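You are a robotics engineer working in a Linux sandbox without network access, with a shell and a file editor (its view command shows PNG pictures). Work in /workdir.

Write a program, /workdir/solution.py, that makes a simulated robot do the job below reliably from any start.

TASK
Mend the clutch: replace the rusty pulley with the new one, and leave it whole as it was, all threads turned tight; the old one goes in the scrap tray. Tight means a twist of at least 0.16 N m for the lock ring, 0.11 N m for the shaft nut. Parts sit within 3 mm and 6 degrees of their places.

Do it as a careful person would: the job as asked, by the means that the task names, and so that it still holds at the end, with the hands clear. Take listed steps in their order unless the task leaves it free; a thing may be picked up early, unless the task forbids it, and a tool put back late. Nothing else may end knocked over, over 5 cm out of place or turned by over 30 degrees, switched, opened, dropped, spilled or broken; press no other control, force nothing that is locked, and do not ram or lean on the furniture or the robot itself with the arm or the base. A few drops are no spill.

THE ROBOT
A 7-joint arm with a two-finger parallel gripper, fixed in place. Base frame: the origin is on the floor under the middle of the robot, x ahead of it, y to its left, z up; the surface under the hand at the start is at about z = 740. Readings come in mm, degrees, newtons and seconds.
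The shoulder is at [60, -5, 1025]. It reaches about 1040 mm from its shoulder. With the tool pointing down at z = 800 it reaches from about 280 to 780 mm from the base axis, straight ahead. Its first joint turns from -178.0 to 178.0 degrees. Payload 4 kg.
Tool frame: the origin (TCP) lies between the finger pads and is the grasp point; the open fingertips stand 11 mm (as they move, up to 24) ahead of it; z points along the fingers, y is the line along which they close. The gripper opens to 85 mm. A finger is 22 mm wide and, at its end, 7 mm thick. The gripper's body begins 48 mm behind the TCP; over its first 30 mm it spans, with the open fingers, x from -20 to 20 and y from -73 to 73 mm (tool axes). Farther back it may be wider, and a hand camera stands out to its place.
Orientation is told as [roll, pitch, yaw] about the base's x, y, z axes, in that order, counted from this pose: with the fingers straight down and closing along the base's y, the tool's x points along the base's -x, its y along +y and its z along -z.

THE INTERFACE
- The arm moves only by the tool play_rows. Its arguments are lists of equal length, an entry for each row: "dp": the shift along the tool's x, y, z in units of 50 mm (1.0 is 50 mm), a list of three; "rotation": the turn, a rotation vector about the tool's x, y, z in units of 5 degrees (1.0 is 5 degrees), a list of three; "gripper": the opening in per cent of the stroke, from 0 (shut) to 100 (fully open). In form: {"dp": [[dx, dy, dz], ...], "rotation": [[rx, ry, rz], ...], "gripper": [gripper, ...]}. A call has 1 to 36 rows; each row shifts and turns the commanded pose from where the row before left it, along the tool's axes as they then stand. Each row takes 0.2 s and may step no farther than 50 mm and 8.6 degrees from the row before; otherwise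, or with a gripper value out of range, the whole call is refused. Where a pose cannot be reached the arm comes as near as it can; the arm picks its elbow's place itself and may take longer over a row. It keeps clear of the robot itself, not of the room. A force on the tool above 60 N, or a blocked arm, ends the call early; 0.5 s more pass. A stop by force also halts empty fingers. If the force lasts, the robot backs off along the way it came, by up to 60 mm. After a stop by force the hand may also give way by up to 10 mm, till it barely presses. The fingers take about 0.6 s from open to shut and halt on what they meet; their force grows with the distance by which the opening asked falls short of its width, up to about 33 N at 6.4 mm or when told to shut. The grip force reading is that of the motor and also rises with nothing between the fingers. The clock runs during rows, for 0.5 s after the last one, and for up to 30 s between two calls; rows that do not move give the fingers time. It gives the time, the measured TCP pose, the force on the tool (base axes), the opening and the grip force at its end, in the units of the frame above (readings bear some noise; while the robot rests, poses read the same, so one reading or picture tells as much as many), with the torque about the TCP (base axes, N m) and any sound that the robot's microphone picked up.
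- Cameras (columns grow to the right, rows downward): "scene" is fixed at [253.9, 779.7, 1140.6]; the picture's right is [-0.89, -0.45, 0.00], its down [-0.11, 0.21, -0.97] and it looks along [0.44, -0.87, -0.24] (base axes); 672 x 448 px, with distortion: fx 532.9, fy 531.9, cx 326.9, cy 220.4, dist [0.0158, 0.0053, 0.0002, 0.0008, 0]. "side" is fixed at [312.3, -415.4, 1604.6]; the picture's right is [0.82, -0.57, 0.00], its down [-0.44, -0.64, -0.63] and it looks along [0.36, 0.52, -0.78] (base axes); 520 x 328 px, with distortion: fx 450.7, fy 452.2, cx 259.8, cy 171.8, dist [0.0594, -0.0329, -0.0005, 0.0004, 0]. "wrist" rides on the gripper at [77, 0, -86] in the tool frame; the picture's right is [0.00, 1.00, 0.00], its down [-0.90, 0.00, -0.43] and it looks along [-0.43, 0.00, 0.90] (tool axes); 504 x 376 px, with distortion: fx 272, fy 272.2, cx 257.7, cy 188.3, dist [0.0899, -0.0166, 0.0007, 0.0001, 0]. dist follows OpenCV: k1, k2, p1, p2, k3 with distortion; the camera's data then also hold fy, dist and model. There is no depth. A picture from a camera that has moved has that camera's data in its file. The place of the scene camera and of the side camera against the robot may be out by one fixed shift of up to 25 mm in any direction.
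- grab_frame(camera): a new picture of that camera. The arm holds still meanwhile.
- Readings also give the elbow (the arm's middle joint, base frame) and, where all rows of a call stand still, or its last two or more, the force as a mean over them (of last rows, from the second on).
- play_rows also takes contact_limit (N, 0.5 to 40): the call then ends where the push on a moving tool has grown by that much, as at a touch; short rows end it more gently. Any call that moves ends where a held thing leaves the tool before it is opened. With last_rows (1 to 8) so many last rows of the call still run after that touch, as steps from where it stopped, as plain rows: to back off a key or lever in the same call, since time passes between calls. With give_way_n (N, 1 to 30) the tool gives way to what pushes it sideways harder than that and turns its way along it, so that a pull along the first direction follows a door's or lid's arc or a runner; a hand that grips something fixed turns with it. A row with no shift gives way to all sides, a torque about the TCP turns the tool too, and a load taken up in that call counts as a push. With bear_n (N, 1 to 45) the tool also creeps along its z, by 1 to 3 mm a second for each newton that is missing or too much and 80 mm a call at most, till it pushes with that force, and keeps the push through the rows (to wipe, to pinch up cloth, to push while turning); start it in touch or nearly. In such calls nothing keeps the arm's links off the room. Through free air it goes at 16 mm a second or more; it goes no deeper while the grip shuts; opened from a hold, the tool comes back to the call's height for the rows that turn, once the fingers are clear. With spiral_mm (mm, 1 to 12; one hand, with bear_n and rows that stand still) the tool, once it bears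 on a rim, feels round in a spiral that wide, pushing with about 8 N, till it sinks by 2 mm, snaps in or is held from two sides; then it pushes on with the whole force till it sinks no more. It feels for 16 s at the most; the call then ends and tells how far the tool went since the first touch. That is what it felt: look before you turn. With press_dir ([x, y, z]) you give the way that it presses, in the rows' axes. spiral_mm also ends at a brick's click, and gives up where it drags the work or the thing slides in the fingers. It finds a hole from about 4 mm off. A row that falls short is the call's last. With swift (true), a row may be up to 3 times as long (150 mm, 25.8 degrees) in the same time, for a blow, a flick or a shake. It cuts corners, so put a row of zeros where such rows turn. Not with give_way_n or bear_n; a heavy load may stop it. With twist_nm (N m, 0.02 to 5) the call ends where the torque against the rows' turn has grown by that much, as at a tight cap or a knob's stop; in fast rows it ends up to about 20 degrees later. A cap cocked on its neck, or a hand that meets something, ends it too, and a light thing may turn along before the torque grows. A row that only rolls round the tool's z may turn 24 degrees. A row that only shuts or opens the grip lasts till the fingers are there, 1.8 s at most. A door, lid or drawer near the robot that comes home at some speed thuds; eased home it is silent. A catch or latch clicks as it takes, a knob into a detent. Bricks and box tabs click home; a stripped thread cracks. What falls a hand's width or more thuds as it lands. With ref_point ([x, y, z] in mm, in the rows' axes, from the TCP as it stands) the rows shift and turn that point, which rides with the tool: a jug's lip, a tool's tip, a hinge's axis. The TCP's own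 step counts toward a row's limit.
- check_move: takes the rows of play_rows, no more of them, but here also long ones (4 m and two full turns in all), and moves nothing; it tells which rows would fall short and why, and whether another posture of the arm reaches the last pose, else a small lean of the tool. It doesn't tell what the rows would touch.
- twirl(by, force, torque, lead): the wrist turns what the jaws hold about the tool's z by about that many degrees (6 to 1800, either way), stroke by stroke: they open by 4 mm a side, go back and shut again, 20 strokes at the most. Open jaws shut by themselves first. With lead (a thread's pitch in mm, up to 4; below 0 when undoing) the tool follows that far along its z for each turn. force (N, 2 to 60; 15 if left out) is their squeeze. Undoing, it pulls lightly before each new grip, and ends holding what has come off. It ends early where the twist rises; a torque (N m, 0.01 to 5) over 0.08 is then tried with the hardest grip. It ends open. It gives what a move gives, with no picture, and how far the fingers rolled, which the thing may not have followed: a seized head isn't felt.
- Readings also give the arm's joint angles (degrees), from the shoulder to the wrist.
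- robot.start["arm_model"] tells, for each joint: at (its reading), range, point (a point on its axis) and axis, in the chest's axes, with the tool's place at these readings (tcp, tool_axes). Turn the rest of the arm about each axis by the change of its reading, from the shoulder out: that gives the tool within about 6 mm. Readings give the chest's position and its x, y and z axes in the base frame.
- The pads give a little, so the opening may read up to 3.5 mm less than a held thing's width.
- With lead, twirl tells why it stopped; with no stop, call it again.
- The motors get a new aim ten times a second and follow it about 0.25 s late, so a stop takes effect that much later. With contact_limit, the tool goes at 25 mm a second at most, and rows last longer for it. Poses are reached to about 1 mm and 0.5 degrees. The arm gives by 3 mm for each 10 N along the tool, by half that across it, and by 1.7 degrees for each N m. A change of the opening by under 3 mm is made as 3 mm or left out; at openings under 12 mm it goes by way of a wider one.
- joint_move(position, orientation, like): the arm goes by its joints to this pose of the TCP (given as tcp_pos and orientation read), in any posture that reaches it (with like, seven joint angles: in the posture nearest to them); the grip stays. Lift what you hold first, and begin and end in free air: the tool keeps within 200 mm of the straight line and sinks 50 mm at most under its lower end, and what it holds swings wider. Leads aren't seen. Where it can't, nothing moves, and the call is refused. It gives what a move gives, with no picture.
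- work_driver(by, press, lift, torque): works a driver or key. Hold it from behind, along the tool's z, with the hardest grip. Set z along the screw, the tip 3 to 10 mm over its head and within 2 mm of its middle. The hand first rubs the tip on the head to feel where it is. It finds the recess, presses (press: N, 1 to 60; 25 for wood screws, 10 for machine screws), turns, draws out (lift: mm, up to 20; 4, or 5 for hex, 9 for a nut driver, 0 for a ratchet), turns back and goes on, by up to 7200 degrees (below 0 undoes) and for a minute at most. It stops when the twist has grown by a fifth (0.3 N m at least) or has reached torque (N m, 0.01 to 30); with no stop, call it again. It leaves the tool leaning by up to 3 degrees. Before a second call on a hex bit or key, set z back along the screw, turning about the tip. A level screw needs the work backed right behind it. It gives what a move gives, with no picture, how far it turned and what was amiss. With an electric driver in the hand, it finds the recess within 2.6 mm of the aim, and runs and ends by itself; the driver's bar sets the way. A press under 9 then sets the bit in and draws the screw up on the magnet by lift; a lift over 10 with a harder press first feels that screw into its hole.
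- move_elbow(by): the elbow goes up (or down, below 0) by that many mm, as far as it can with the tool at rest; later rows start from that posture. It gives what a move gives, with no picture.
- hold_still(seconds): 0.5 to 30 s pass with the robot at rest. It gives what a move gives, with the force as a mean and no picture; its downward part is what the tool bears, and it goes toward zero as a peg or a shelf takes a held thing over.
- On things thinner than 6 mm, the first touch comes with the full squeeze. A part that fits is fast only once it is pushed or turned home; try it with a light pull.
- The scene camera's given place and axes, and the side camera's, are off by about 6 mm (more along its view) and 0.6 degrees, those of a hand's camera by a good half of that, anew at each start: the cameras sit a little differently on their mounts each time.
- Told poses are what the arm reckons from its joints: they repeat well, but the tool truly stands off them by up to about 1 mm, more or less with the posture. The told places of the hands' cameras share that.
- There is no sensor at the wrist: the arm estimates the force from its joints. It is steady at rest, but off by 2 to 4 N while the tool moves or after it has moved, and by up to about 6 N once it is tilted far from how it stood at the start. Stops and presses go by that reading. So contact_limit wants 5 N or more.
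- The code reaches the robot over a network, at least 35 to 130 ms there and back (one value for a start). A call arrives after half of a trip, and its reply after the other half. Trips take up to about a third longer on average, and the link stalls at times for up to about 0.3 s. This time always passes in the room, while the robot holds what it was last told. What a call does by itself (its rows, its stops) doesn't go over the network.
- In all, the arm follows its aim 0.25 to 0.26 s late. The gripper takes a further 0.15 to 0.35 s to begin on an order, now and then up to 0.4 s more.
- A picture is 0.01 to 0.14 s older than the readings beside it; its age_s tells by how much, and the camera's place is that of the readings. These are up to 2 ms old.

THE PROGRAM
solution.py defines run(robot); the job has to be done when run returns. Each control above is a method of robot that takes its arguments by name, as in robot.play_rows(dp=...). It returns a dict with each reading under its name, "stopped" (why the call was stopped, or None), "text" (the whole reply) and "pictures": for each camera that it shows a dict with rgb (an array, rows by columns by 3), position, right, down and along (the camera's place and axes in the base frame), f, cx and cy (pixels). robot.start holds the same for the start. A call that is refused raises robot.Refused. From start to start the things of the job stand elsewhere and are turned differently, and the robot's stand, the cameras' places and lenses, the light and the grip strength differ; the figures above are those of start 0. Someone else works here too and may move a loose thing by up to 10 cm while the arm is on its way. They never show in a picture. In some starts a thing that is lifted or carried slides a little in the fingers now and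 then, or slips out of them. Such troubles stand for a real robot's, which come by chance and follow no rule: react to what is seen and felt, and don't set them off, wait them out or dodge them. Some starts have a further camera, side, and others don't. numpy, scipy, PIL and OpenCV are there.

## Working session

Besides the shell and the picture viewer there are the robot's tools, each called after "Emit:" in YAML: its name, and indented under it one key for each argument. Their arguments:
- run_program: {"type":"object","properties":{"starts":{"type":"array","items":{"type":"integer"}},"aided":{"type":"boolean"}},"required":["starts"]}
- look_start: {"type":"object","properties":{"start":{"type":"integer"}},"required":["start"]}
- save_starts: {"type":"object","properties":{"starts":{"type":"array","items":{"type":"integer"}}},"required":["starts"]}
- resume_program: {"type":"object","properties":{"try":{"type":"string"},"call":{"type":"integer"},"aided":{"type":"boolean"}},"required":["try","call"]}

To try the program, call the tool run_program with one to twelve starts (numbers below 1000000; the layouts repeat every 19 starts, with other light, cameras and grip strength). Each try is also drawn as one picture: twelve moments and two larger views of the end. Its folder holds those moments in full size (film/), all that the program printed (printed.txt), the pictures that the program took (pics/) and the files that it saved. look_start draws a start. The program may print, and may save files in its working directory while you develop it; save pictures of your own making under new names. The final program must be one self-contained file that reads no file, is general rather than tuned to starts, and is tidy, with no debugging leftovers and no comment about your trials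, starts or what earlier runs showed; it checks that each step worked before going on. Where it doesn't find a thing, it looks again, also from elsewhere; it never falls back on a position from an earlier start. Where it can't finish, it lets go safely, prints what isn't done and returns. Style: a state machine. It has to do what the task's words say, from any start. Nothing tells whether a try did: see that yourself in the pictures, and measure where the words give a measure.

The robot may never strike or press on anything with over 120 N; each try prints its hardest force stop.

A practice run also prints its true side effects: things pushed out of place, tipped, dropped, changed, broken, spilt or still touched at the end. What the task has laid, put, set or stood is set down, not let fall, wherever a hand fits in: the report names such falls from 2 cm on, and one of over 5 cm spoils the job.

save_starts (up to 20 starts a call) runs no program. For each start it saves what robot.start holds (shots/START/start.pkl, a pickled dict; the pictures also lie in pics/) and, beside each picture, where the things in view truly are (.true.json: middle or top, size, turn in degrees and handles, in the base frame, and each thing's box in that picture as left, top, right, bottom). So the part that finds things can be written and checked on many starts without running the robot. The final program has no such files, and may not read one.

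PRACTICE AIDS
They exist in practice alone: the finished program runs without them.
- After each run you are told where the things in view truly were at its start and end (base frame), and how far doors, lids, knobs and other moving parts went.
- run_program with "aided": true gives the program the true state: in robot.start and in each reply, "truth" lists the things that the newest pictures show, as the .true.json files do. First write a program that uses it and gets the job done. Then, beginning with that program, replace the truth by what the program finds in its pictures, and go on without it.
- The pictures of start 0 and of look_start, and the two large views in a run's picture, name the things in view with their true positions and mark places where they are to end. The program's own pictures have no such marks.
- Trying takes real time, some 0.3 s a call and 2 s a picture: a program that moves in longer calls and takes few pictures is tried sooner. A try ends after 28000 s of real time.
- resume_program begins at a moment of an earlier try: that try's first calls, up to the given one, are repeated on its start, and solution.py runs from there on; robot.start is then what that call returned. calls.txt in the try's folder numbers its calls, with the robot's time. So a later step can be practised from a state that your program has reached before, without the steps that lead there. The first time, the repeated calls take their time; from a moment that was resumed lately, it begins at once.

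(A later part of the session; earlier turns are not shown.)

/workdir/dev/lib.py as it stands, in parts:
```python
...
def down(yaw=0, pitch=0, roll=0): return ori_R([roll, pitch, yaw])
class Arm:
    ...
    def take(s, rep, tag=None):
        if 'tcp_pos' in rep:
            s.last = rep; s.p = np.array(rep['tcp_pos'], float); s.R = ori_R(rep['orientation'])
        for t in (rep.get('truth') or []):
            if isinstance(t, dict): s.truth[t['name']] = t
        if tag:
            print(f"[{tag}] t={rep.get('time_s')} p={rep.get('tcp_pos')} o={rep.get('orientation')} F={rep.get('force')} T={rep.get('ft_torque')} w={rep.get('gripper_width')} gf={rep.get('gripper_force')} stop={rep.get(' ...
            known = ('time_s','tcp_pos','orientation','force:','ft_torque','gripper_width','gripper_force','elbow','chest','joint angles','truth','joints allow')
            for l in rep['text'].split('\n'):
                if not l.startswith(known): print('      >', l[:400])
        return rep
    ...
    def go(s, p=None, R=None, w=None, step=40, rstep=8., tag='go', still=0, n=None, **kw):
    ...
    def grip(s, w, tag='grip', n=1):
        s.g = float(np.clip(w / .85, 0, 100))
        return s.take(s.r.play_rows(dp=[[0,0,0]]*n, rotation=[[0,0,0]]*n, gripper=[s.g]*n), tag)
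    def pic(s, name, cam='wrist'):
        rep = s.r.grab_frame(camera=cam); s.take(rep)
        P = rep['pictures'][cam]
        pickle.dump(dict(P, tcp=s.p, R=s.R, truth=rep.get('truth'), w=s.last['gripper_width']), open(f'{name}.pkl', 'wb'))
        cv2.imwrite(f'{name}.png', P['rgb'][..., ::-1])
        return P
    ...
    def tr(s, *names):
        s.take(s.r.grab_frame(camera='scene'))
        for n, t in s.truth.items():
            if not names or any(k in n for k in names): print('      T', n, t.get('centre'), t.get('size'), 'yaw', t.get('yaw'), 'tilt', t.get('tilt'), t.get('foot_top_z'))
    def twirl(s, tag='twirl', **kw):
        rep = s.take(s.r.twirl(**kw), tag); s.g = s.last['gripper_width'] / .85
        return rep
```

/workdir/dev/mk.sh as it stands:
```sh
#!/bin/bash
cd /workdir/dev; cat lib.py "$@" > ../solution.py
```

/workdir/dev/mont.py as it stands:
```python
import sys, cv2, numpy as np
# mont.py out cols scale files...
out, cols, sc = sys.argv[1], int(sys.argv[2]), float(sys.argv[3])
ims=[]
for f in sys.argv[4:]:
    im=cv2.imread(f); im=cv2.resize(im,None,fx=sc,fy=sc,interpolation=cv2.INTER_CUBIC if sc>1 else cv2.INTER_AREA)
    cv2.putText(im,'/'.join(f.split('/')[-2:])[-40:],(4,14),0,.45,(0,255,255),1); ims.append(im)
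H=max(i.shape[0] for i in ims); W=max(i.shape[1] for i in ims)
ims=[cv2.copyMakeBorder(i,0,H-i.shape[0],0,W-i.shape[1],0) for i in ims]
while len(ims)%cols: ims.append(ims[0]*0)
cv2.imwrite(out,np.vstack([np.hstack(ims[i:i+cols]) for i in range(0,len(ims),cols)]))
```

```bash
cd /workdir/runs/003*; cat printed.txt; python3 /workdir/dev/mont.py /tmp/a.png 3 1.2 n*.png
```

```text
[go] t=2.1 p=[560.6, 30.4, 1079.4] o=[0.1, 0.0, 59.9] F=[1.7, -0.4, 1.1] T=[0.05, 0.22, 0.07] w=85.1 gf=0.0 stop=None
[go] t=3.9 p=[660.1, 29.5, 961.3] o=[-0.2, 0.0, 60.1] F=[0.5, -1.1, -0.7] T=[0.03, 0.09, 0.03] w=29.6 gf=0.0 stop=None
      > mean force: [0.81, -0.58, -0.49]
[go] t=5.0 p=[661.2, 29.8, 932.5] o=[0.0, 0.2, 60.1] F=[0.0, -0.8, 1.0] T=[0.16, 0.01, 0.12] w=29.6 gf=0.1 stop=None
      > mean force: [0.2, -0.83, 0.21]
[9.5, 45.3, 14.9, 59.9, -10.7, 76.1, -116.2] [70.0, -320.0]
[grip] t=6.5 p=[661.1, 30.0, 932.6] o=[0.0, 0.2, 60.1] F=[-0.6, -0.8, 1.2] T=[0.23, 0.08, 0.11] w=14.1 gf=32.8 stop=None
      > mean force: [-0.26, -0.75, 0.95]
[twirl] t=34.0 p=[661.1, 30.4, 934.4] o=[-0.1, -0.1, -120.4] F=[0.6, -0.5, -0.4] T=[-0.05, 0.06, -0.02] w=22.0 gf=0.0 stop=None
      > mean force: [0.62, -0.45, -0.45]
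      > fingers rolled: -360.0
      > strokes: 3
      T shaft nut [661.0, 30.0, 912.0] [18.0, 18.0, 9.0] yaw -91.0 tilt 0 [908.0, 917.0]
[twirl] t=73.6 p=[660.9, 30.2, 935.8] o=[0.0, -0.4, -120.5] F=[2.1, -0.5, 0.7] T=[0.03, 0.53, 0.05] w=22.0 gf=0.1 stop=None
      > mean force: [2.31, -0.57, 0.6]
      > fingers rolled: -360.0
      > strokes: 4
      T shaft nut [661.0, 30.0, 914.0] [18.0, 18.0, 9.0] yaw -90.0 tilt 0 [909.0, 918.0]
[twirl] t=113.2 p=[661.3, 30.4, 937.6] o=[0.1, -0.9, -120.6] F=[1.8, 0.2, 0.8] T=[-0.1, 0.37, 0.06] w=22.0 gf=0.0 stop=None
      > mean force: [1.72, 0.27, 0.77]
      > fingers rolled: -360.0
      > strokes: 4
      T shaft nut [661.0, 30.0, 915.0] [18.0, 18.0, 9.0] yaw -91.0 tilt 0 [910.0, 919.0]
[twirl] t=153.2 p=[660.8, 30.0, 939.0] o=[0.1, -1.2, -120.4] F=[1.3, 1.2, 3.3] T=[-0.26, 0.11, 0.1] w=22.0 gf=0.1 stop=None
      > mean force: [1.32, 1.06, 3.36]
      > fingers rolled: -360.0
      > strokes: 4
      T shaft nut [661.0, 30.0, 916.0] [18.0, 18.0, 9.0] yaw -90.0 tilt 0 [912.0, 921.0]
[twirl] t=192.7 p=[661.1, 30.4, 940.2] o=[0.2, -1.5, -120.3] F=[2.9, -1.0, 1.7] T=[0.13, 0.45, 0.07] w=22.0 gf=0.1 stop=None
      > mean force: [2.68, -0.98, 1.69]
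      > fingers rolled: -360.0
      > strokes: 4
      T shaft nut [661.0, 30.0, 917.0] [18.0, 18.0, 9.0] yaw -90.0 tilt 0 [913.0, 922.0]
[twirl] t=232.7 p=[661.5, 30.8, 941.3] o=[0.2, -1.5, -120.2] F=[0.5, -0.2, 1.6] T=[-0.01, 0.02, 0.06] w=22.0 gf=0.2 stop=None
      > mean force: [0.38, -0.17, 1.53]
      > fingers rolled: -360.0
      > strokes: 4
      T shaft nut [661.0, 30.0, 919.0] [18.0, 18.0, 9.0] yaw -90.0 tilt 0 [914.0, 923.0]
```

View /tmp/a.png

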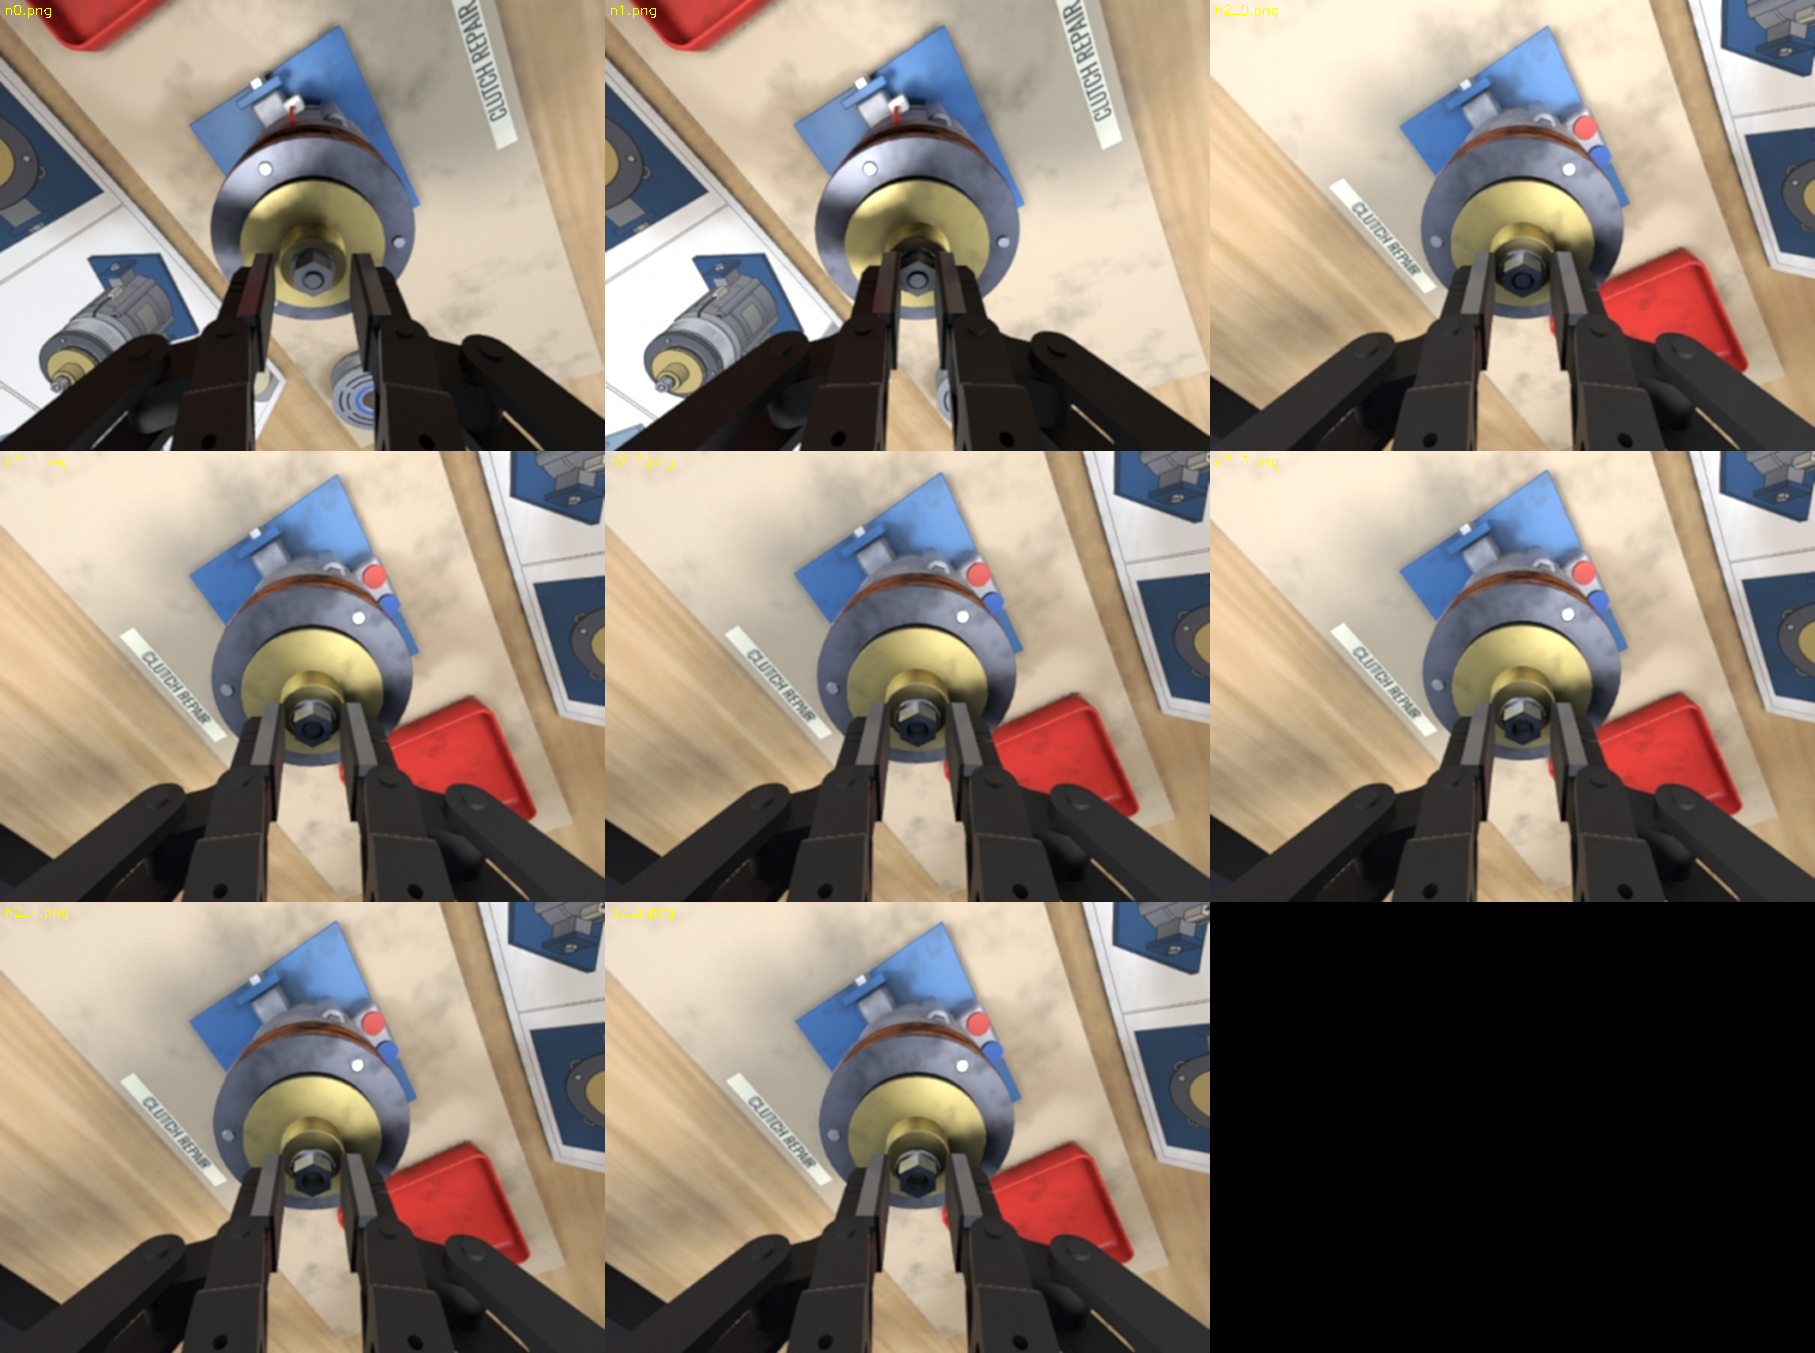

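```bash
cd /workdir/dev; tail -3 ../runs/003*/calls.txt; cat > e3.py <<'EOF'
def run(robot):
    a = Arm(robot)
    C = np.array([661, 30, 0.])
    for i in range(4):
        rep = a.twirl(by=-240, force=15, lead=-1.25); a.pic(f'n2_{i}'); a.tr('nut')
        if rep['gripper_force'] > 3: break
    a.g = 0
    a.go(a.p + [0, 0, 30]); a.pic('n3'); a.tr('nut')
    a.go([560, 150, 970], down(0)); a.go([560, 150, 790], down(0), still=2); a.pic('n4'); a.tr('nut')
    a.go([560, 150, 768], contact_limit=6, step=3); a.pic('n5'); a.tr('nut')
    a.go(a.p + [0, 0, 1], still=2)
    a.grip(35); a.go(a.p + [0, 0, 30]); a.pic('n6'); a.tr('nut')
    a.go([560, 150, 980]); a.go(C + [0, 0, 970], down(0), w=85, still=2); a.pic('p0')
    a.go(C + [0, 0, 940], down(0), w=50, still=2); a.pic('p1')
    a.go(C + [0, 0, 918], down(0), still=2); a.grip(0); a.pic('p2')
    a.go(a.p + [0, 0, 10], step=2, still=3); a.tr('plate');a.pic('p3')
    a.go(a.p + [0, 0, 50], step=5, still=3); a.tr(); a.pic('p4'); a.pic('p4s', 'scene')
EOF
./mk.sh e3.py
```

```text
22 232.7 s twirl
23 232.7 s grab_frame
24 232.8 s grab_frame
```

Emit:
resume_program:
  try: "003_start0"
  call: 24
  aided: true

```text
start 0: the program ran to its end; ended at 266 s after 33 calls; force stops 0; side effects: ac plate is still touched; picture: runs/004_start0/film.png
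truly, at the start (base frame, mm): new pulley middle [725.0, 283.0, 762.0], turned 34.0 degrees; drive plate middle [661.0, 30.0, 893.0], turned -90.0 degrees; shaft nut middle [661.0, 30.0, 911.0], turned -90.0 degrees; rusty pulley middle [661.0, 30.0, 866.0], turned -90.0 degrees; scrap tray top [681.0, -185.0, 753.0], turned -90.0 degrees
truly, at the end (base frame, mm): new pulley middle [725.0, 283.0, 762.0], turned 34.0 degrees; drive plate middle [661.0, 30.0, 953.0], turned -90.0 degrees; lock ring middle [661.0, 30.0, 884.0], turned -90.0 degrees; shaft nut middle [561.0, 151.0, 753.0], turned 30.0 degrees; rusty pulley middle [661.0, 30.0, 866.0], turned -90.0 degrees; scrap tray top [681.0, -185.0, 753.0], turned -90.0 degrees; small compressor middle [661.0, 30.0, 833.0], turned -90.0 degrees; clutch repair board middle [646.0, 30.0, 744.0], turned -90.0 degrees; clutch leaflet middle [911.0, 30.0, 873.0], turned -90.0 degrees; scrap tray middle [681.0, -185.0, 763.0], turned -90.0 degrees
[1.5, -2.0, 2.4] T=[0.22, 0.26, 0.04] w=14.1 gf=32.9 stop=None
      > mean force: [1.43, -1.87, 2.41]
[grip] t=251.7 p=[560.6, 150.6, 777.8] o=[0.0, 0.0, 0.0] F=[1.3, -1.8, 2.7] T=[0.24, 0.22, 0.01] w=35.3 gf=0.0 stop=None
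      > mean force: [1.39, -1.89, 2.53]
[go] t=252.4 p=[560.5, 150.6, 807.8] o=[0.0, 0.0, 0.0] F=[1.0, 1.1, 1.9] T=[-0.23, 0.15, 0.08] w=35.3 gf=0.1 stop=None
      T shaft nut [561.0, 151.0, 753.0] [18.0, 18.0, 9.0] yaw 30.0 tilt 0 [749.0, 758.0]
[go] t=254.2 p=[559.0, 150.1, 979.7] o=[0.0, 0.0, 0.0] F=[0.0, 0.0, 2.4] T=[-0.2, 0.18, -0.01] w=35.3 gf=0.1 stop=None
[go] t=256.0 p=[661.3, 29.6, 970.5] o=[0.0, 0.0, 0.2] F=[-0.2, -2.2, 2.4] T=[0.26, 0.1, 0.11] w=85.1 gf=0.0 stop=None
      > mean force: [0.46, -2.16, 2.29]
[go] t=257.2 p=[661.1, 30.3, 939.9] o=[0.0, -0.1, -0.3] F=[0.2, -1.6, 1.5] T=[0.15, 0.02, 0.01] w=50.5 gf=0.1 stop=None
      > mean force: [0.42, -1.29, 0.81]
[go] t=258.4 p=[661.3, 30.4, 917.6] o=[0.0, -0.1, 0.2] F=[-0.6, 1.0, 0.6] T=[-0.26, -0.11, 0.12] w=50.5 gf=0.1 stop=None
      > mean force: [-0.23, 1.07, 0.34]
[grip] t=260.2 p=[661.3, 30.4, 917.6] o=[0.0, -0.1, 0.2] F=[0.0, 0.3, 0.7] T=[-0.2, -0.06, 0.14] w=28.1 gf=32.8 stop=None
      > mean force: [-0.32, 0.62, 0.69]
[go] t=262.4 p=[661.2, 30.1, 926.9] o=[0.0, -0.1, 0.2] F=[0.6, -1.0, -2.5] T=[-0.03, 0.14, 0.12] w=28.1 gf=33.4 stop=None
      > mean force: [0.39, -0.98, -2.45]
      T drive plate [661.0, 30.0, 902.0] [95.0, 95.0, 27.0] yaw -90.0 tilt 0 [889.0, 916.0]
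[go] t=265.7 p=[661.4, 29.7, 977.8] o=[0.0, -0.1, 0.2] F=[-0.1, -0.7, -0.9] T=[0.08, 0.02, -0.02] w=28.1 gf=32.2 stop=None
      > mean force: [-0.2, -0.49, -0.96]
      T new pulley [725.0, 283.0, 762.0] [96.0, 96.0, 26.0] yaw 34.0 tilt 0 [749.0, 775.0]
      T drive plate [661.0, 30.0, 953.0] [95.0, 95.0, 27.0] yaw -90.0 tilt 0 [940.0, 967.0]
      T shaft nut [561.0, 151.0, 753.0] [18.0, 18.0, 9.0] yaw 30.0 tilt 0 [749.0, 758.0]
      T rusty pulley [661.0, 30.0, 866.0] [96.0, 96.0, 26.0] yaw -90.0 tilt 0 [853.0, 879.0]
      T scrap tray [681.0, -185.0, 763.0] [150.0, 150.0, 28.0] yaw -90.0 tilt 0 [749.0, 777.0]
      T small compressor [661.0, 30.0, 833.0] [150.0, 130.0, 168.0] yaw -90.0 tilt 0 [749.0, 916.0]
      T clutch repair board [646.0, 30.0, 744.0] [710.0, 290.0, 9.0] yaw -90.0 tilt 0 [740.0, 749.0]
      T clutch leaflet [911.0, 30.0, 873.0] [420.0, 193.0, 265.0] yaw -90.0 tilt 0 [740.0, 1005.0]
      T lock ring [661.0, 30.0, 884.0] [42.0, 42.0, 9.0] yaw -90.0 tilt 0 [879.0, 888.0]
```

```bash
cd /workdir/runs/004*; python3 /workdir/dev/mont.py /tmp/a.png 4 1 n*.png p?.png p4s.png
```

```text
(no output)
```

View /tmp/a.png

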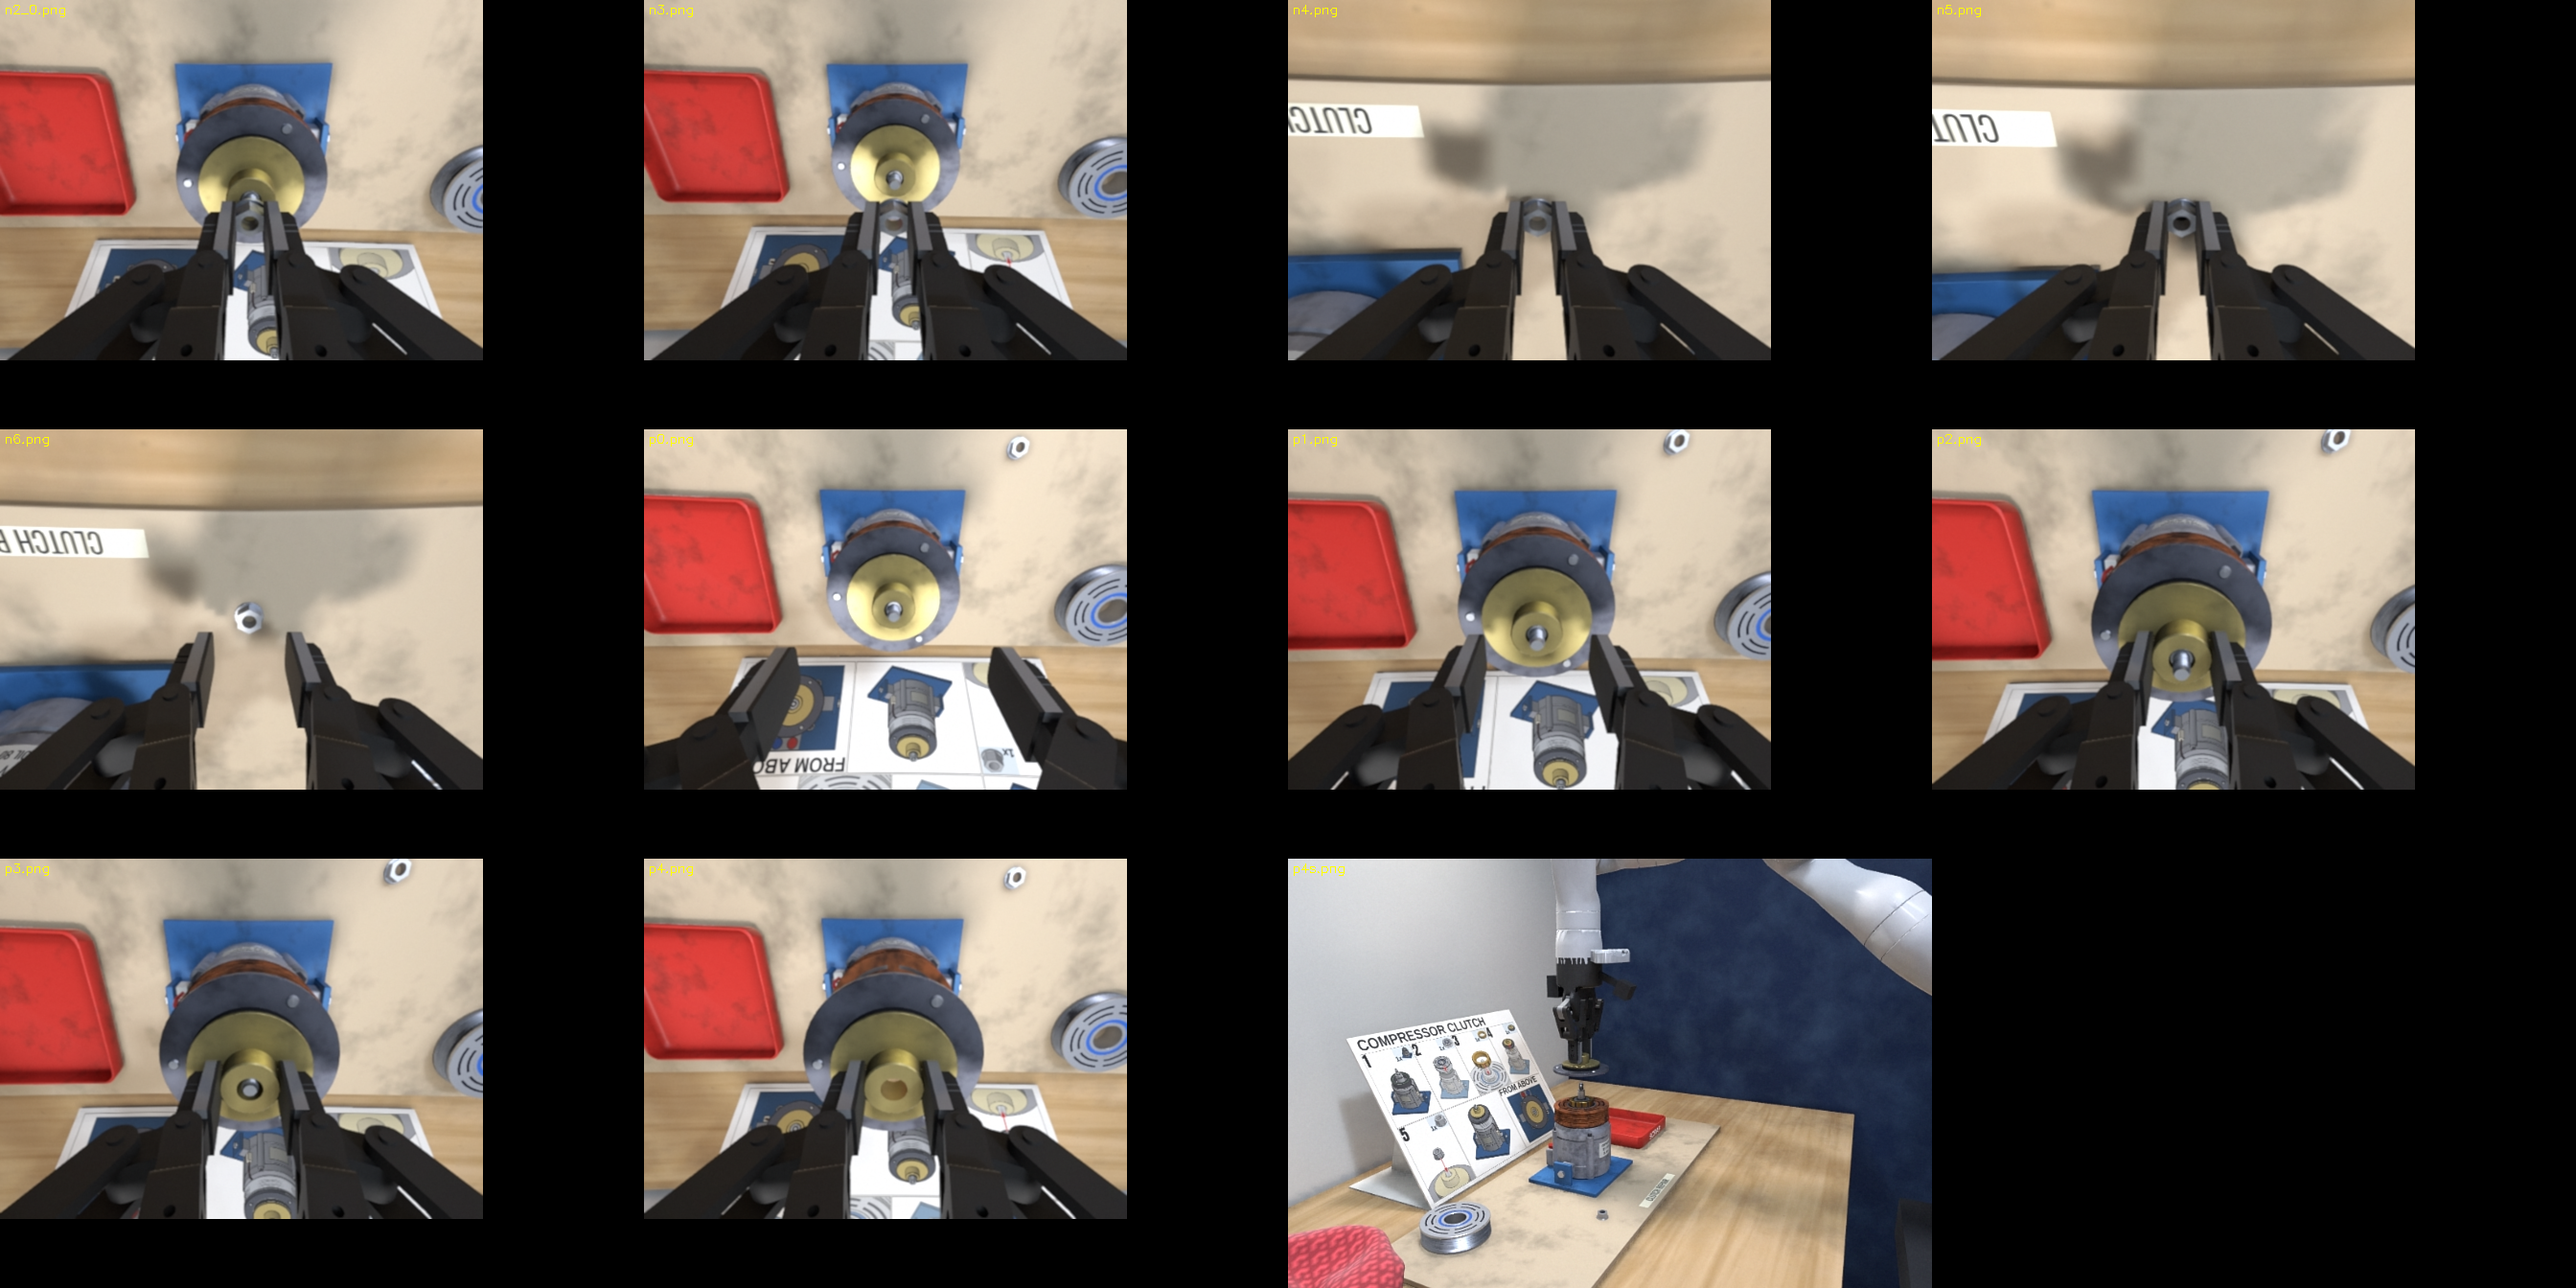

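```bash
cd /workdir/dev; head -22 ../runs/004*/printed.txt; tail -2 ../runs/004*/calls.txt; cat > e4.py <<'EOF'
def run(robot):
    a = Arm(robot); a.g = 0
    C = np.array([661, 30, 0.])
    a.go([480, -90, 980]); a.go([480, -90, 800], still=2)
    a.go([480, -90, 770], contact_limit=6, step=3); a.tr('plate')
    a.go(a.p + [0, 0, 1], still=2)
    a.grip(50); a.go(a.p + [0, 0, 30]); a.pic('p5'); a.tr('plate')
    a.go([480, -90, 980], w=85)
    a.go(C + [-80, 0, 1000], down(0, -30))
    a.go(C + [-70, 0, 895], down(0, -45)); a.pic('r0')
    a.go(C + [-80, 0, 960], down(0, -30))
    a.go(C + [0, 0, 940], down(0), still=2); a.pic('r1')
    a.go(C + [0, 0, 940], down(0), w=56, still=2)
    a.go(C + [0, 0, 903], down(0), still=2); a.grip(0); a.pic('r2')
    for i in range(8):
        rep = a.twirl(by=-360, force=20, lead=-1.5); a.tr('ring')
        if rep['gripper_force'] > 3: break
    a.pic('r3')
EOF
./mk.sh e4.py
```

```text
[twirl] t=241.2 p=[661.0, 30.2, 946.1] o=[-1.5, 0.6, -0.2] F=[0.0, -1.1, 1.1] T=[0.11, 0.15, -0.04] w=14.1 gf=32.4 stop=it has come off its thread and is still held
      > fingers rolled: -120.0
      > strokes: 2
      > stopped: it has come off its thread and is still held
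      T shaft nut [662.0, 30.0, 923.0] [18.0, 18.0, 9.0] yaw 30.0 tilt 3 [918.0, 928.0]
[go] t=242.0 p=[660.1, 30.6, 977.0] o=[-1.5, 0.6, -0.1] F=[1.2, -0.5, 2.1] T=[0.06, 0.16, 0.01] w=14.1 gf=32.9 stop=None
      T shaft nut [661.0, 30.0, 954.0] [18.0, 18.0, 9.0] yaw 30.0 tilt 3 [949.0, 959.0]
[go] t=244.3 p=[561.3, 149.0, 969.0] o=[0.0, 0.1, 0.0] F=[1.6, -0.3, 1.3] T=[0.01, 0.41, 0.04] w=14.1 gf=32.8 stop=None
[go] t=247.1 p=[560.3, 151.0, 790.2] o=[0.0, 0.0, 0.0] F=[0.2, 0.0, 0.1] T=[-0.06, 0.03, 0.09] w=14.1 gf=32.9 stop=None
      > mean force: [0.57, 0.19, -0.09]
      T shaft nut [561.0, 151.0, 767.0] [18.0, 18.0, 9.0] yaw 30.0 tilt 1 [763.0, 772.0]
[go] t=249.2 p=[560.1, 150.7, 776.6] o=[0.0, 0.1, 0.0] F=[1.6, -1.6, 2.8] T=[0.19, 0.31, 0.12] w=14.1 gf=33.0 stop=stopped in row 7: the force on the tool changed by as much as was asked; the commanded pose now lies on the row's line, as far along as the tool got
      > stopped in row 7: the force on the tool changed by as much as was asked; the commanded pose now lies on the row's line, as far along as the tool got
      T shaft nut [561.0, 151.0, 754.0] [18.0, 18.0, 9.0] yaw 30.0 tilt 1 [749.0, 758.0]
[go] t=250.4 p=[560.6, 150.6, 777.8] o=[0.0, 0.0, 0.0] F=[1.5, -2.0, 2.4] T=[0.22, 0.26, 0.04] w=14.1 gf=32.9 stop=None
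      > mean force: [1.43, -1.87, 2.41]
[grip] t=251.7 p=[560.6, 150.6, 777.8] o=[0.0, 0.0, 0.0] F=[1.3, -1.8, 2.7] T=[0.24, 0.22, 0.01] w=35.3 gf=0.0 stop=None
      > mean force: [1.39, -1.89, 2.53]
[go] t=252.4 p=[560.5, 150.6, 807.8] o=[0.0, 0.0, 0.0] F=[1.0, 1.1, 1.9] T=[-0.23, 0.15, 0.08] w=35.3 gf=0.1 stop=None
      T shaft nut [561.0, 151.0, 753.0] [18.0, 18.0, 9.0] yaw 30.0 tilt 0 [749.0, 758.0]
[go] t=254.2 p=[559.0, 150.1, 979.7] o=[0.0, 0.0, 0.0] F=[0.0, 0.0, 2.4] T=[-0.2, 0.18, -0.01] w=35.3 gf=0.1 stop=None
[go] t=256.0 p=[661.3, 29.6, 970.5] o=[0.0, 0.0, 0.2] F=[-0.2, -2.2, 2.4] T=[0.26, 0.1, 0.11] w=85.1 gf=0.0 stop=None
56 265.8 s grab_frame
57 265.9 s grab_frame
```

```bash
cd /workdir/dev; sed -i "s/known = ('time_s'/known = ('stopped','mean force','time_s'/" lib.py; sed -i "s/stop={rep.get('stopped')}\")/stop={str(rep.get('stopped'))[:150]}\")/" lib.py; ./mk.sh e4.py
```

```text
(no output)
```

Emit:
resume_program:
  try: "004_start0"
  call: 57
  aided: true

```text
start 0: the program ran to its end; ended at 432 s after 29 calls; force stops 0; side effects: ac ring is still touched; picture: runs/005_start0/film.png
truly, at the start (base frame, mm): new pulley middle [725.0, 283.0, 762.0], turned 34.0 degrees; drive plate middle [661.0, 30.0, 893.0], turned -90.0 degrees; shaft nut middle [661.0, 30.0, 911.0], turned -90.0 degrees; rusty pulley middle [661.0, 30.0, 866.0], turned -90.0 degrees; scrap tray top [681.0, -185.0, 753.0], turned -90.0 degrees
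truly, at the end (base frame, mm): new pulley middle [725.0, 283.0, 762.0], turned 34.0 degrees; drive plate middle [480.0, -91.0, 760.0], turned -90.0 degrees; lock ring middle [661.0, 30.0, 894.0], turned 89.0 degrees; shaft nut middle [561.0, 151.0, 753.0], turned 30.0 degrees; rusty pulley middle [661.0, 30.0, 866.0], turned -90.0 degrees; scrap tray top [681.0, -185.0, 753.0], turned -90.0 degrees; small compressor middle [661.0, 30.0, 833.0], turned -90.0 degrees; clutch repair board middle [646.0, 30.0, 744.0], turned -90.0 degrees; clutch leaflet middle [911.0, 30.0, 873.0], turned -90.0 degrees; scrap tray middle [681.0, -185.0, 763.0], turned -90.0 degrees
80.3, -90.4, 787.7] o=[0.1, -0.1, 0.3] F=[0.0, -1.0, -1.1] T=[0.15, -0.1, 0.04] w=28.1 gf=32.7 stop=None
[grip] t=273.9 p=[480.8, -90.2, 788.0] o=[0.1, -0.1, 0.3] F=[-0.6, -0.6, 1.8] T=[0.11, -0.16, 0.03] w=50.5 gf=0.2 stop=None
[go] t=274.8 p=[480.4, -90.1, 817.9] o=[0.1, -0.1, 0.2] F=[0.3, 0.8, 1.9] T=[-0.21, -0.05, -0.14] w=50.5 gf=0.0 stop=None
      T drive plate [480.0, -90.0, 760.0] [95.0, 95.0, 27.0] yaw -90.0 tilt 8 [740.0, 780.0]
[go] t=276.6 p=[480.5, -89.4, 979.9] o=[0.1, -0.2, 0.3] F=[-0.6, -0.9, 3.4] T=[0.0, 0.16, 0.13] w=85.1 gf=0.1 stop=None
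[go] t=277.9 p=[582.0, 29.9, 999.8] o=[-0.2, -29.9, -0.3] F=[0.5, -0.6, 1.3] T=[-0.02, 0.2, 0.03] w=85.1 gf=0.1 stop=None
[go] t=280.9 p=[590.1, 30.2, 895.1] o=[0.4, -44.9, -0.2] F=[-0.5, 0.6, 2.3] T=[-0.1, 0.21, 0.07] w=85.1 gf=0.1 stop=None
[go] t=283.7 p=[581.3, 29.7, 959.5] o=[-0.2, -30.1, 0.2] F=[1.5, -1.4, 1.9] T=[0.32, 0.31, -0.02] w=85.1 gf=0.1 stop=None
[go] t=285.6 p=[661.7, 30.7, 940.1] o=[-0.1, 0.2, -0.1] F=[0.0, -1.6, 1.7] T=[0.18, 0.17, 0.05] w=85.1 gf=0.1 stop=None
[go] t=286.9 p=[660.9, 30.2, 940.1] o=[-0.1, 0.2, -0.1] F=[0.7, -0.2, 2.4] T=[0.02, 0.16, 0.03] w=56.2 gf=0.2 stop=None
[go] t=288.0 p=[660.4, 29.7, 902.5] o=[0.1, -0.3, 0.4] F=[1.2, 0.5, 2.1] T=[-0.13, 0.13, 0.15] w=56.2 gf=0.1 stop=None
[grip] t=289.9 p=[660.3, 29.8, 902.4] o=[0.2, -0.3, 0.4] F=[1.4, 0.6, 1.7] T=[-0.13, 0.17, 0.14] w=42.2 gf=32.6 stop=None
[twirl] t=335.4 p=[660.8, 30.0, 904.8] o=[0.1, 0.1, -0.2] F=[1.6, 0.4, 2.5] T=[-0.16, 0.38, -0.04] w=62.7 gf=0.1 stop=None
      > fingers rolled: -360.0
      > strokes: 4
      T lock ring [661.0, 30.0, 885.0] [42.0, 42.0, 9.0] yaw -90.0 tilt 0 [881.0, 890.0]
[twirl] t=373.9 p=[660.8, 30.1, 906.8] o=[-0.3, 0.3, -0.5] F=[1.4, 0.0, 1.8] T=[0.15, 0.31, -0.02] w=61.6 gf=0.1 stop=None
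      > fingers rolled: -360.0
      > strokes: 3
      T lock ring [661.0, 30.0, 887.0] [42.0, 42.0, 9.0] yaw -90.0 tilt 0 [882.0, 891.0]
[twirl] t=411.9 p=[660.8, 30.0, 909.1] o=[0.1, 0.2, -0.9] F=[-0.3, -0.6, 1.9] T=[0.19, 0.06, -0.14] w=61.6 gf=0.0 stop=None
      > fingers rolled: -360.0
      > strokes: 3
      T lock ring [661.0, 30.0, 888.0] [42.0, 42.0, 9.0] yaw -91.0 tilt 0 [884.0, 893.0]
[twirl] t=431.5 p=[661.1, 29.8, 914.4] o=[0.0, 0.1, -1.1] F=[-0.3, 0.2, -1.8] T=[-0.13, 0.09, 0.02] w=42.2 gf=32.4 stop=it has come off its thread and is still held
      > fingers rolled: -180.0
      > strokes: 2
      T lock ring [661.0, 30.0, 894.0] [42.0, 42.0, 9.0] yaw 89.0 tilt 0 [889.0, 898.0]
```

```bash
cd /workdir/runs/005*; head -22 printed.txt; python3 /workdir/dev/mont.py /tmp/a.png 2 1.5 r?.png
```

```text
[go] t=267.6 p=[478.3, -89.2, 981.1] o=[0.1, -0.2, 0.3] F=[2.0, 0.7, -1.6] T=[-0.35, 0.32, -0.02] w=28.1 gf=32.8 stop=None
[go] t=269.7 p=[480.1, -90.1, 799.7] o=[0.1, -0.1, 0.3] F=[-0.3, -1.0, -2.4] T=[0.15, -0.05, 0.24] w=28.1 gf=33.1 stop=None
[go] t=271.5 p=[480.4, -90.5, 786.7] o=[0.1, -0.1, 0.2] F=[0.9, -1.3, -0.9] T=[0.17, 0.11, 0.08] w=28.1 gf=33.0 stop=stopped in row 6: the force on the tool changed by as much as was asked; the commanded pose now lies on the row's line, as far along as the tool got
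      T drive plate [481.0, -90.0, 762.0] [95.0, 95.0, 27.0] yaw -90.0 tilt 5 [744.0, 780.0]
[go] t=272.7 p=[480.3, -90.4, 787.7] o=[0.1, -0.1, 0.3] F=[0.0, -1.0, -1.1] T=[0.15, -0.1, 0.04] w=28.1 gf=32.7 stop=None
[grip] t=273.9 p=[480.8, -90.2, 788.0] o=[0.1, -0.1, 0.3] F=[-0.6, -0.6, 1.8] T=[0.11, -0.16, 0.03] w=50.5 gf=0.2 stop=None
[go] t=274.8 p=[480.4, -90.1, 817.9] o=[0.1, -0.1, 0.2] F=[0.3, 0.8, 1.9] T=[-0.21, -0.05, -0.14] w=50.5 gf=0.0 stop=None
      T drive plate [480.0, -90.0, 760.0] [95.0, 95.0, 27.0] yaw -90.0 tilt 8 [740.0, 780.0]
[go] t=276.6 p=[480.5, -89.4, 979.9] o=[0.1, -0.2, 0.3] F=[-0.6, -0.9, 3.4] T=[0.0, 0.16, 0.13] w=85.1 gf=0.1 stop=None
[go] t=277.9 p=[582.0, 29.9, 999.8] o=[-0.2, -29.9, -0.3] F=[0.5, -0.6, 1.3] T=[-0.02, 0.2, 0.03] w=85.1 gf=0.1 stop=None
[go] t=280.9 p=[590.1, 30.2, 895.1] o=[0.4, -44.9, -0.2] F=[-0.5, 0.6, 2.3] T=[-0.1, 0.21, 0.07] w=85.1 gf=0.1 stop=None
[go] t=283.7 p=[581.3, 29.7, 959.5] o=[-0.2, -30.1, 0.2] F=[1.5, -1.4, 1.9] T=[0.32, 0.31, -0.02] w=85.1 gf=0.1 stop=None
[go] t=285.6 p=[661.7, 30.7, 940.1] o=[-0.1, 0.2, -0.1] F=[0.0, -1.6, 1.7] T=[0.18, 0.17, 0.05] w=85.1 gf=0.1 stop=None
[go] t=286.9 p=[660.9, 30.2, 940.1] o=[-0.1, 0.2, -0.1] F=[0.7, -0.2, 2.4] T=[0.02, 0.16, 0.03] w=56.2 gf=0.2 stop=None
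[go] t=288.0 p=[660.4, 29.7, 902.5] o=[0.1, -0.3, 0.4] F=[1.2, 0.5, 2.1] T=[-0.13, 0.13, 0.15] w=56.2 gf=0.1 stop=None
[grip] t=289.9 p=[660.3, 29.8, 902.4] o=[0.2, -0.3, 0.4] F=[1.4, 0.6, 1.7] T=[-0.13, 0.17, 0.14] w=42.2 gf=32.6 stop=None
[twirl] t=335.4 p=[660.8, 30.0, 904.8] o=[0.1, 0.1, -0.2] F=[1.6, 0.4, 2.5] T=[-0.16, 0.38, -0.04] w=62.7 gf=0.1 stop=None
      > fingers rolled: -360.0
      > strokes: 4
      T lock ring [661.0, 30.0, 885.0] [42.0, 42.0, 9.0] yaw -90.0 tilt 0 [881.0, 890.0]
[twirl] t=373.9 p=[660.8, 30.1, 906.8] o=[-0.3, 0.3, -0.5] F=[1.4, 0.0, 1.8] T=[0.15, 0.31, -0.02] w=61.6 gf=0.1 stop=None
      > fingers rolled: -360.0
```

View /tmp/a.png

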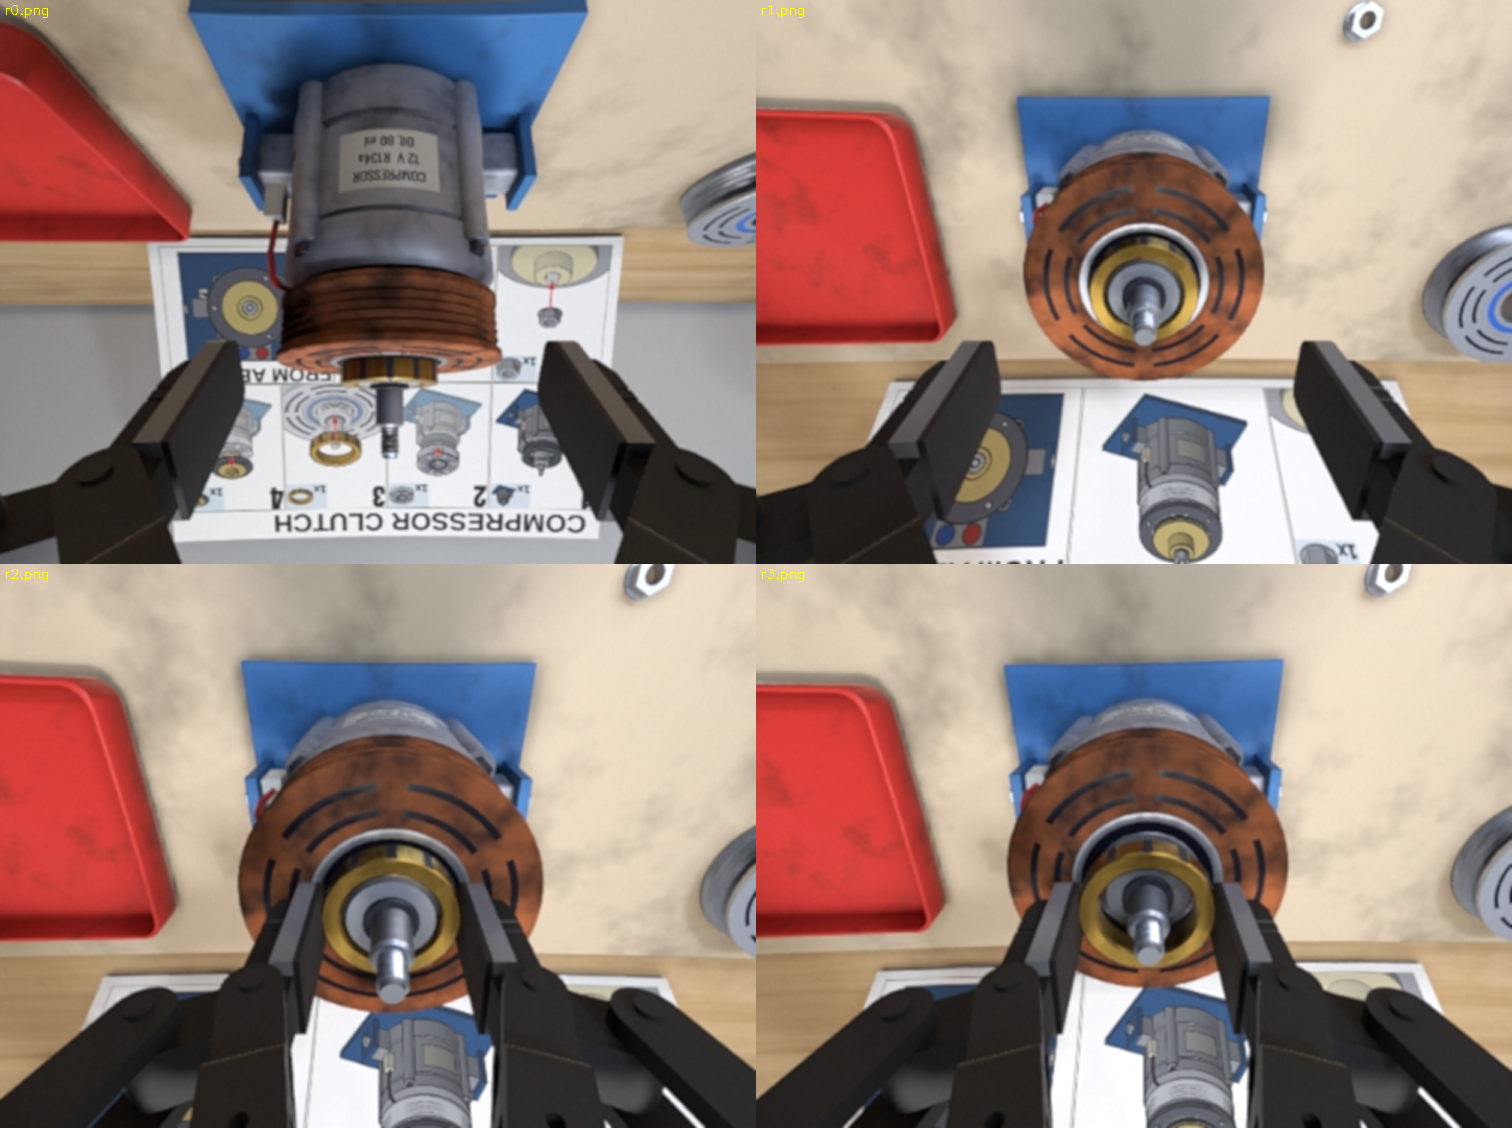

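```bash
cd /workdir/dev; tail -1 ../runs/005*/calls.txt; cat > e5.py <<'EOF'
def run(robot):
    a = Arm(robot); a.g = 0
    C = np.array([661, 30, 0.])
    a.go(a.p + [0, 0, 50], step=10)
    a.go([540, 220, 970], down(0)); a.go([540, 220, 790], still=2)
    a.go([540, 220, 760], contact_limit=6, step=3); a.tr('ring')
    a.go(a.p + [0, 0, 1], still=2)
    a.grip(60); a.go(a.p + [0, 0, 30]); a.pic('r5'); a.tr('ring')
    a.go([520, 150, 960], w=85)
    a.go(C + [-90, 0, 930], down(0, -45))
    a.go(C + [-75, 0, 850], down(0, -55)); a.pic('s0')
    a.go(C + [-90, 0, 950], down(0, -30))
    a.go(C + [0, 0, 940], down(0), still=2); a.pic('s1')
    a.go(C + [36, 0, 940], down(0), still=2); a.pic('s2')
    a.go(C + [36, 0, 900], down(0), still=2)
    a.go(C + [36, 0, 868], down(0), contact_limit=8, step=4, still=2); a.pic('s3')
    a.grip(0); a.pic('s4'); a.tr('rusty')
    for i in range(6):
        a.go(a.p + [0, 0, 8], step=2, still=2); a.tr('rusty'); a.pic(f't{i}')
EOF
./mk.sh e5.py
```

```text
86 431.6 s grab_frame
```

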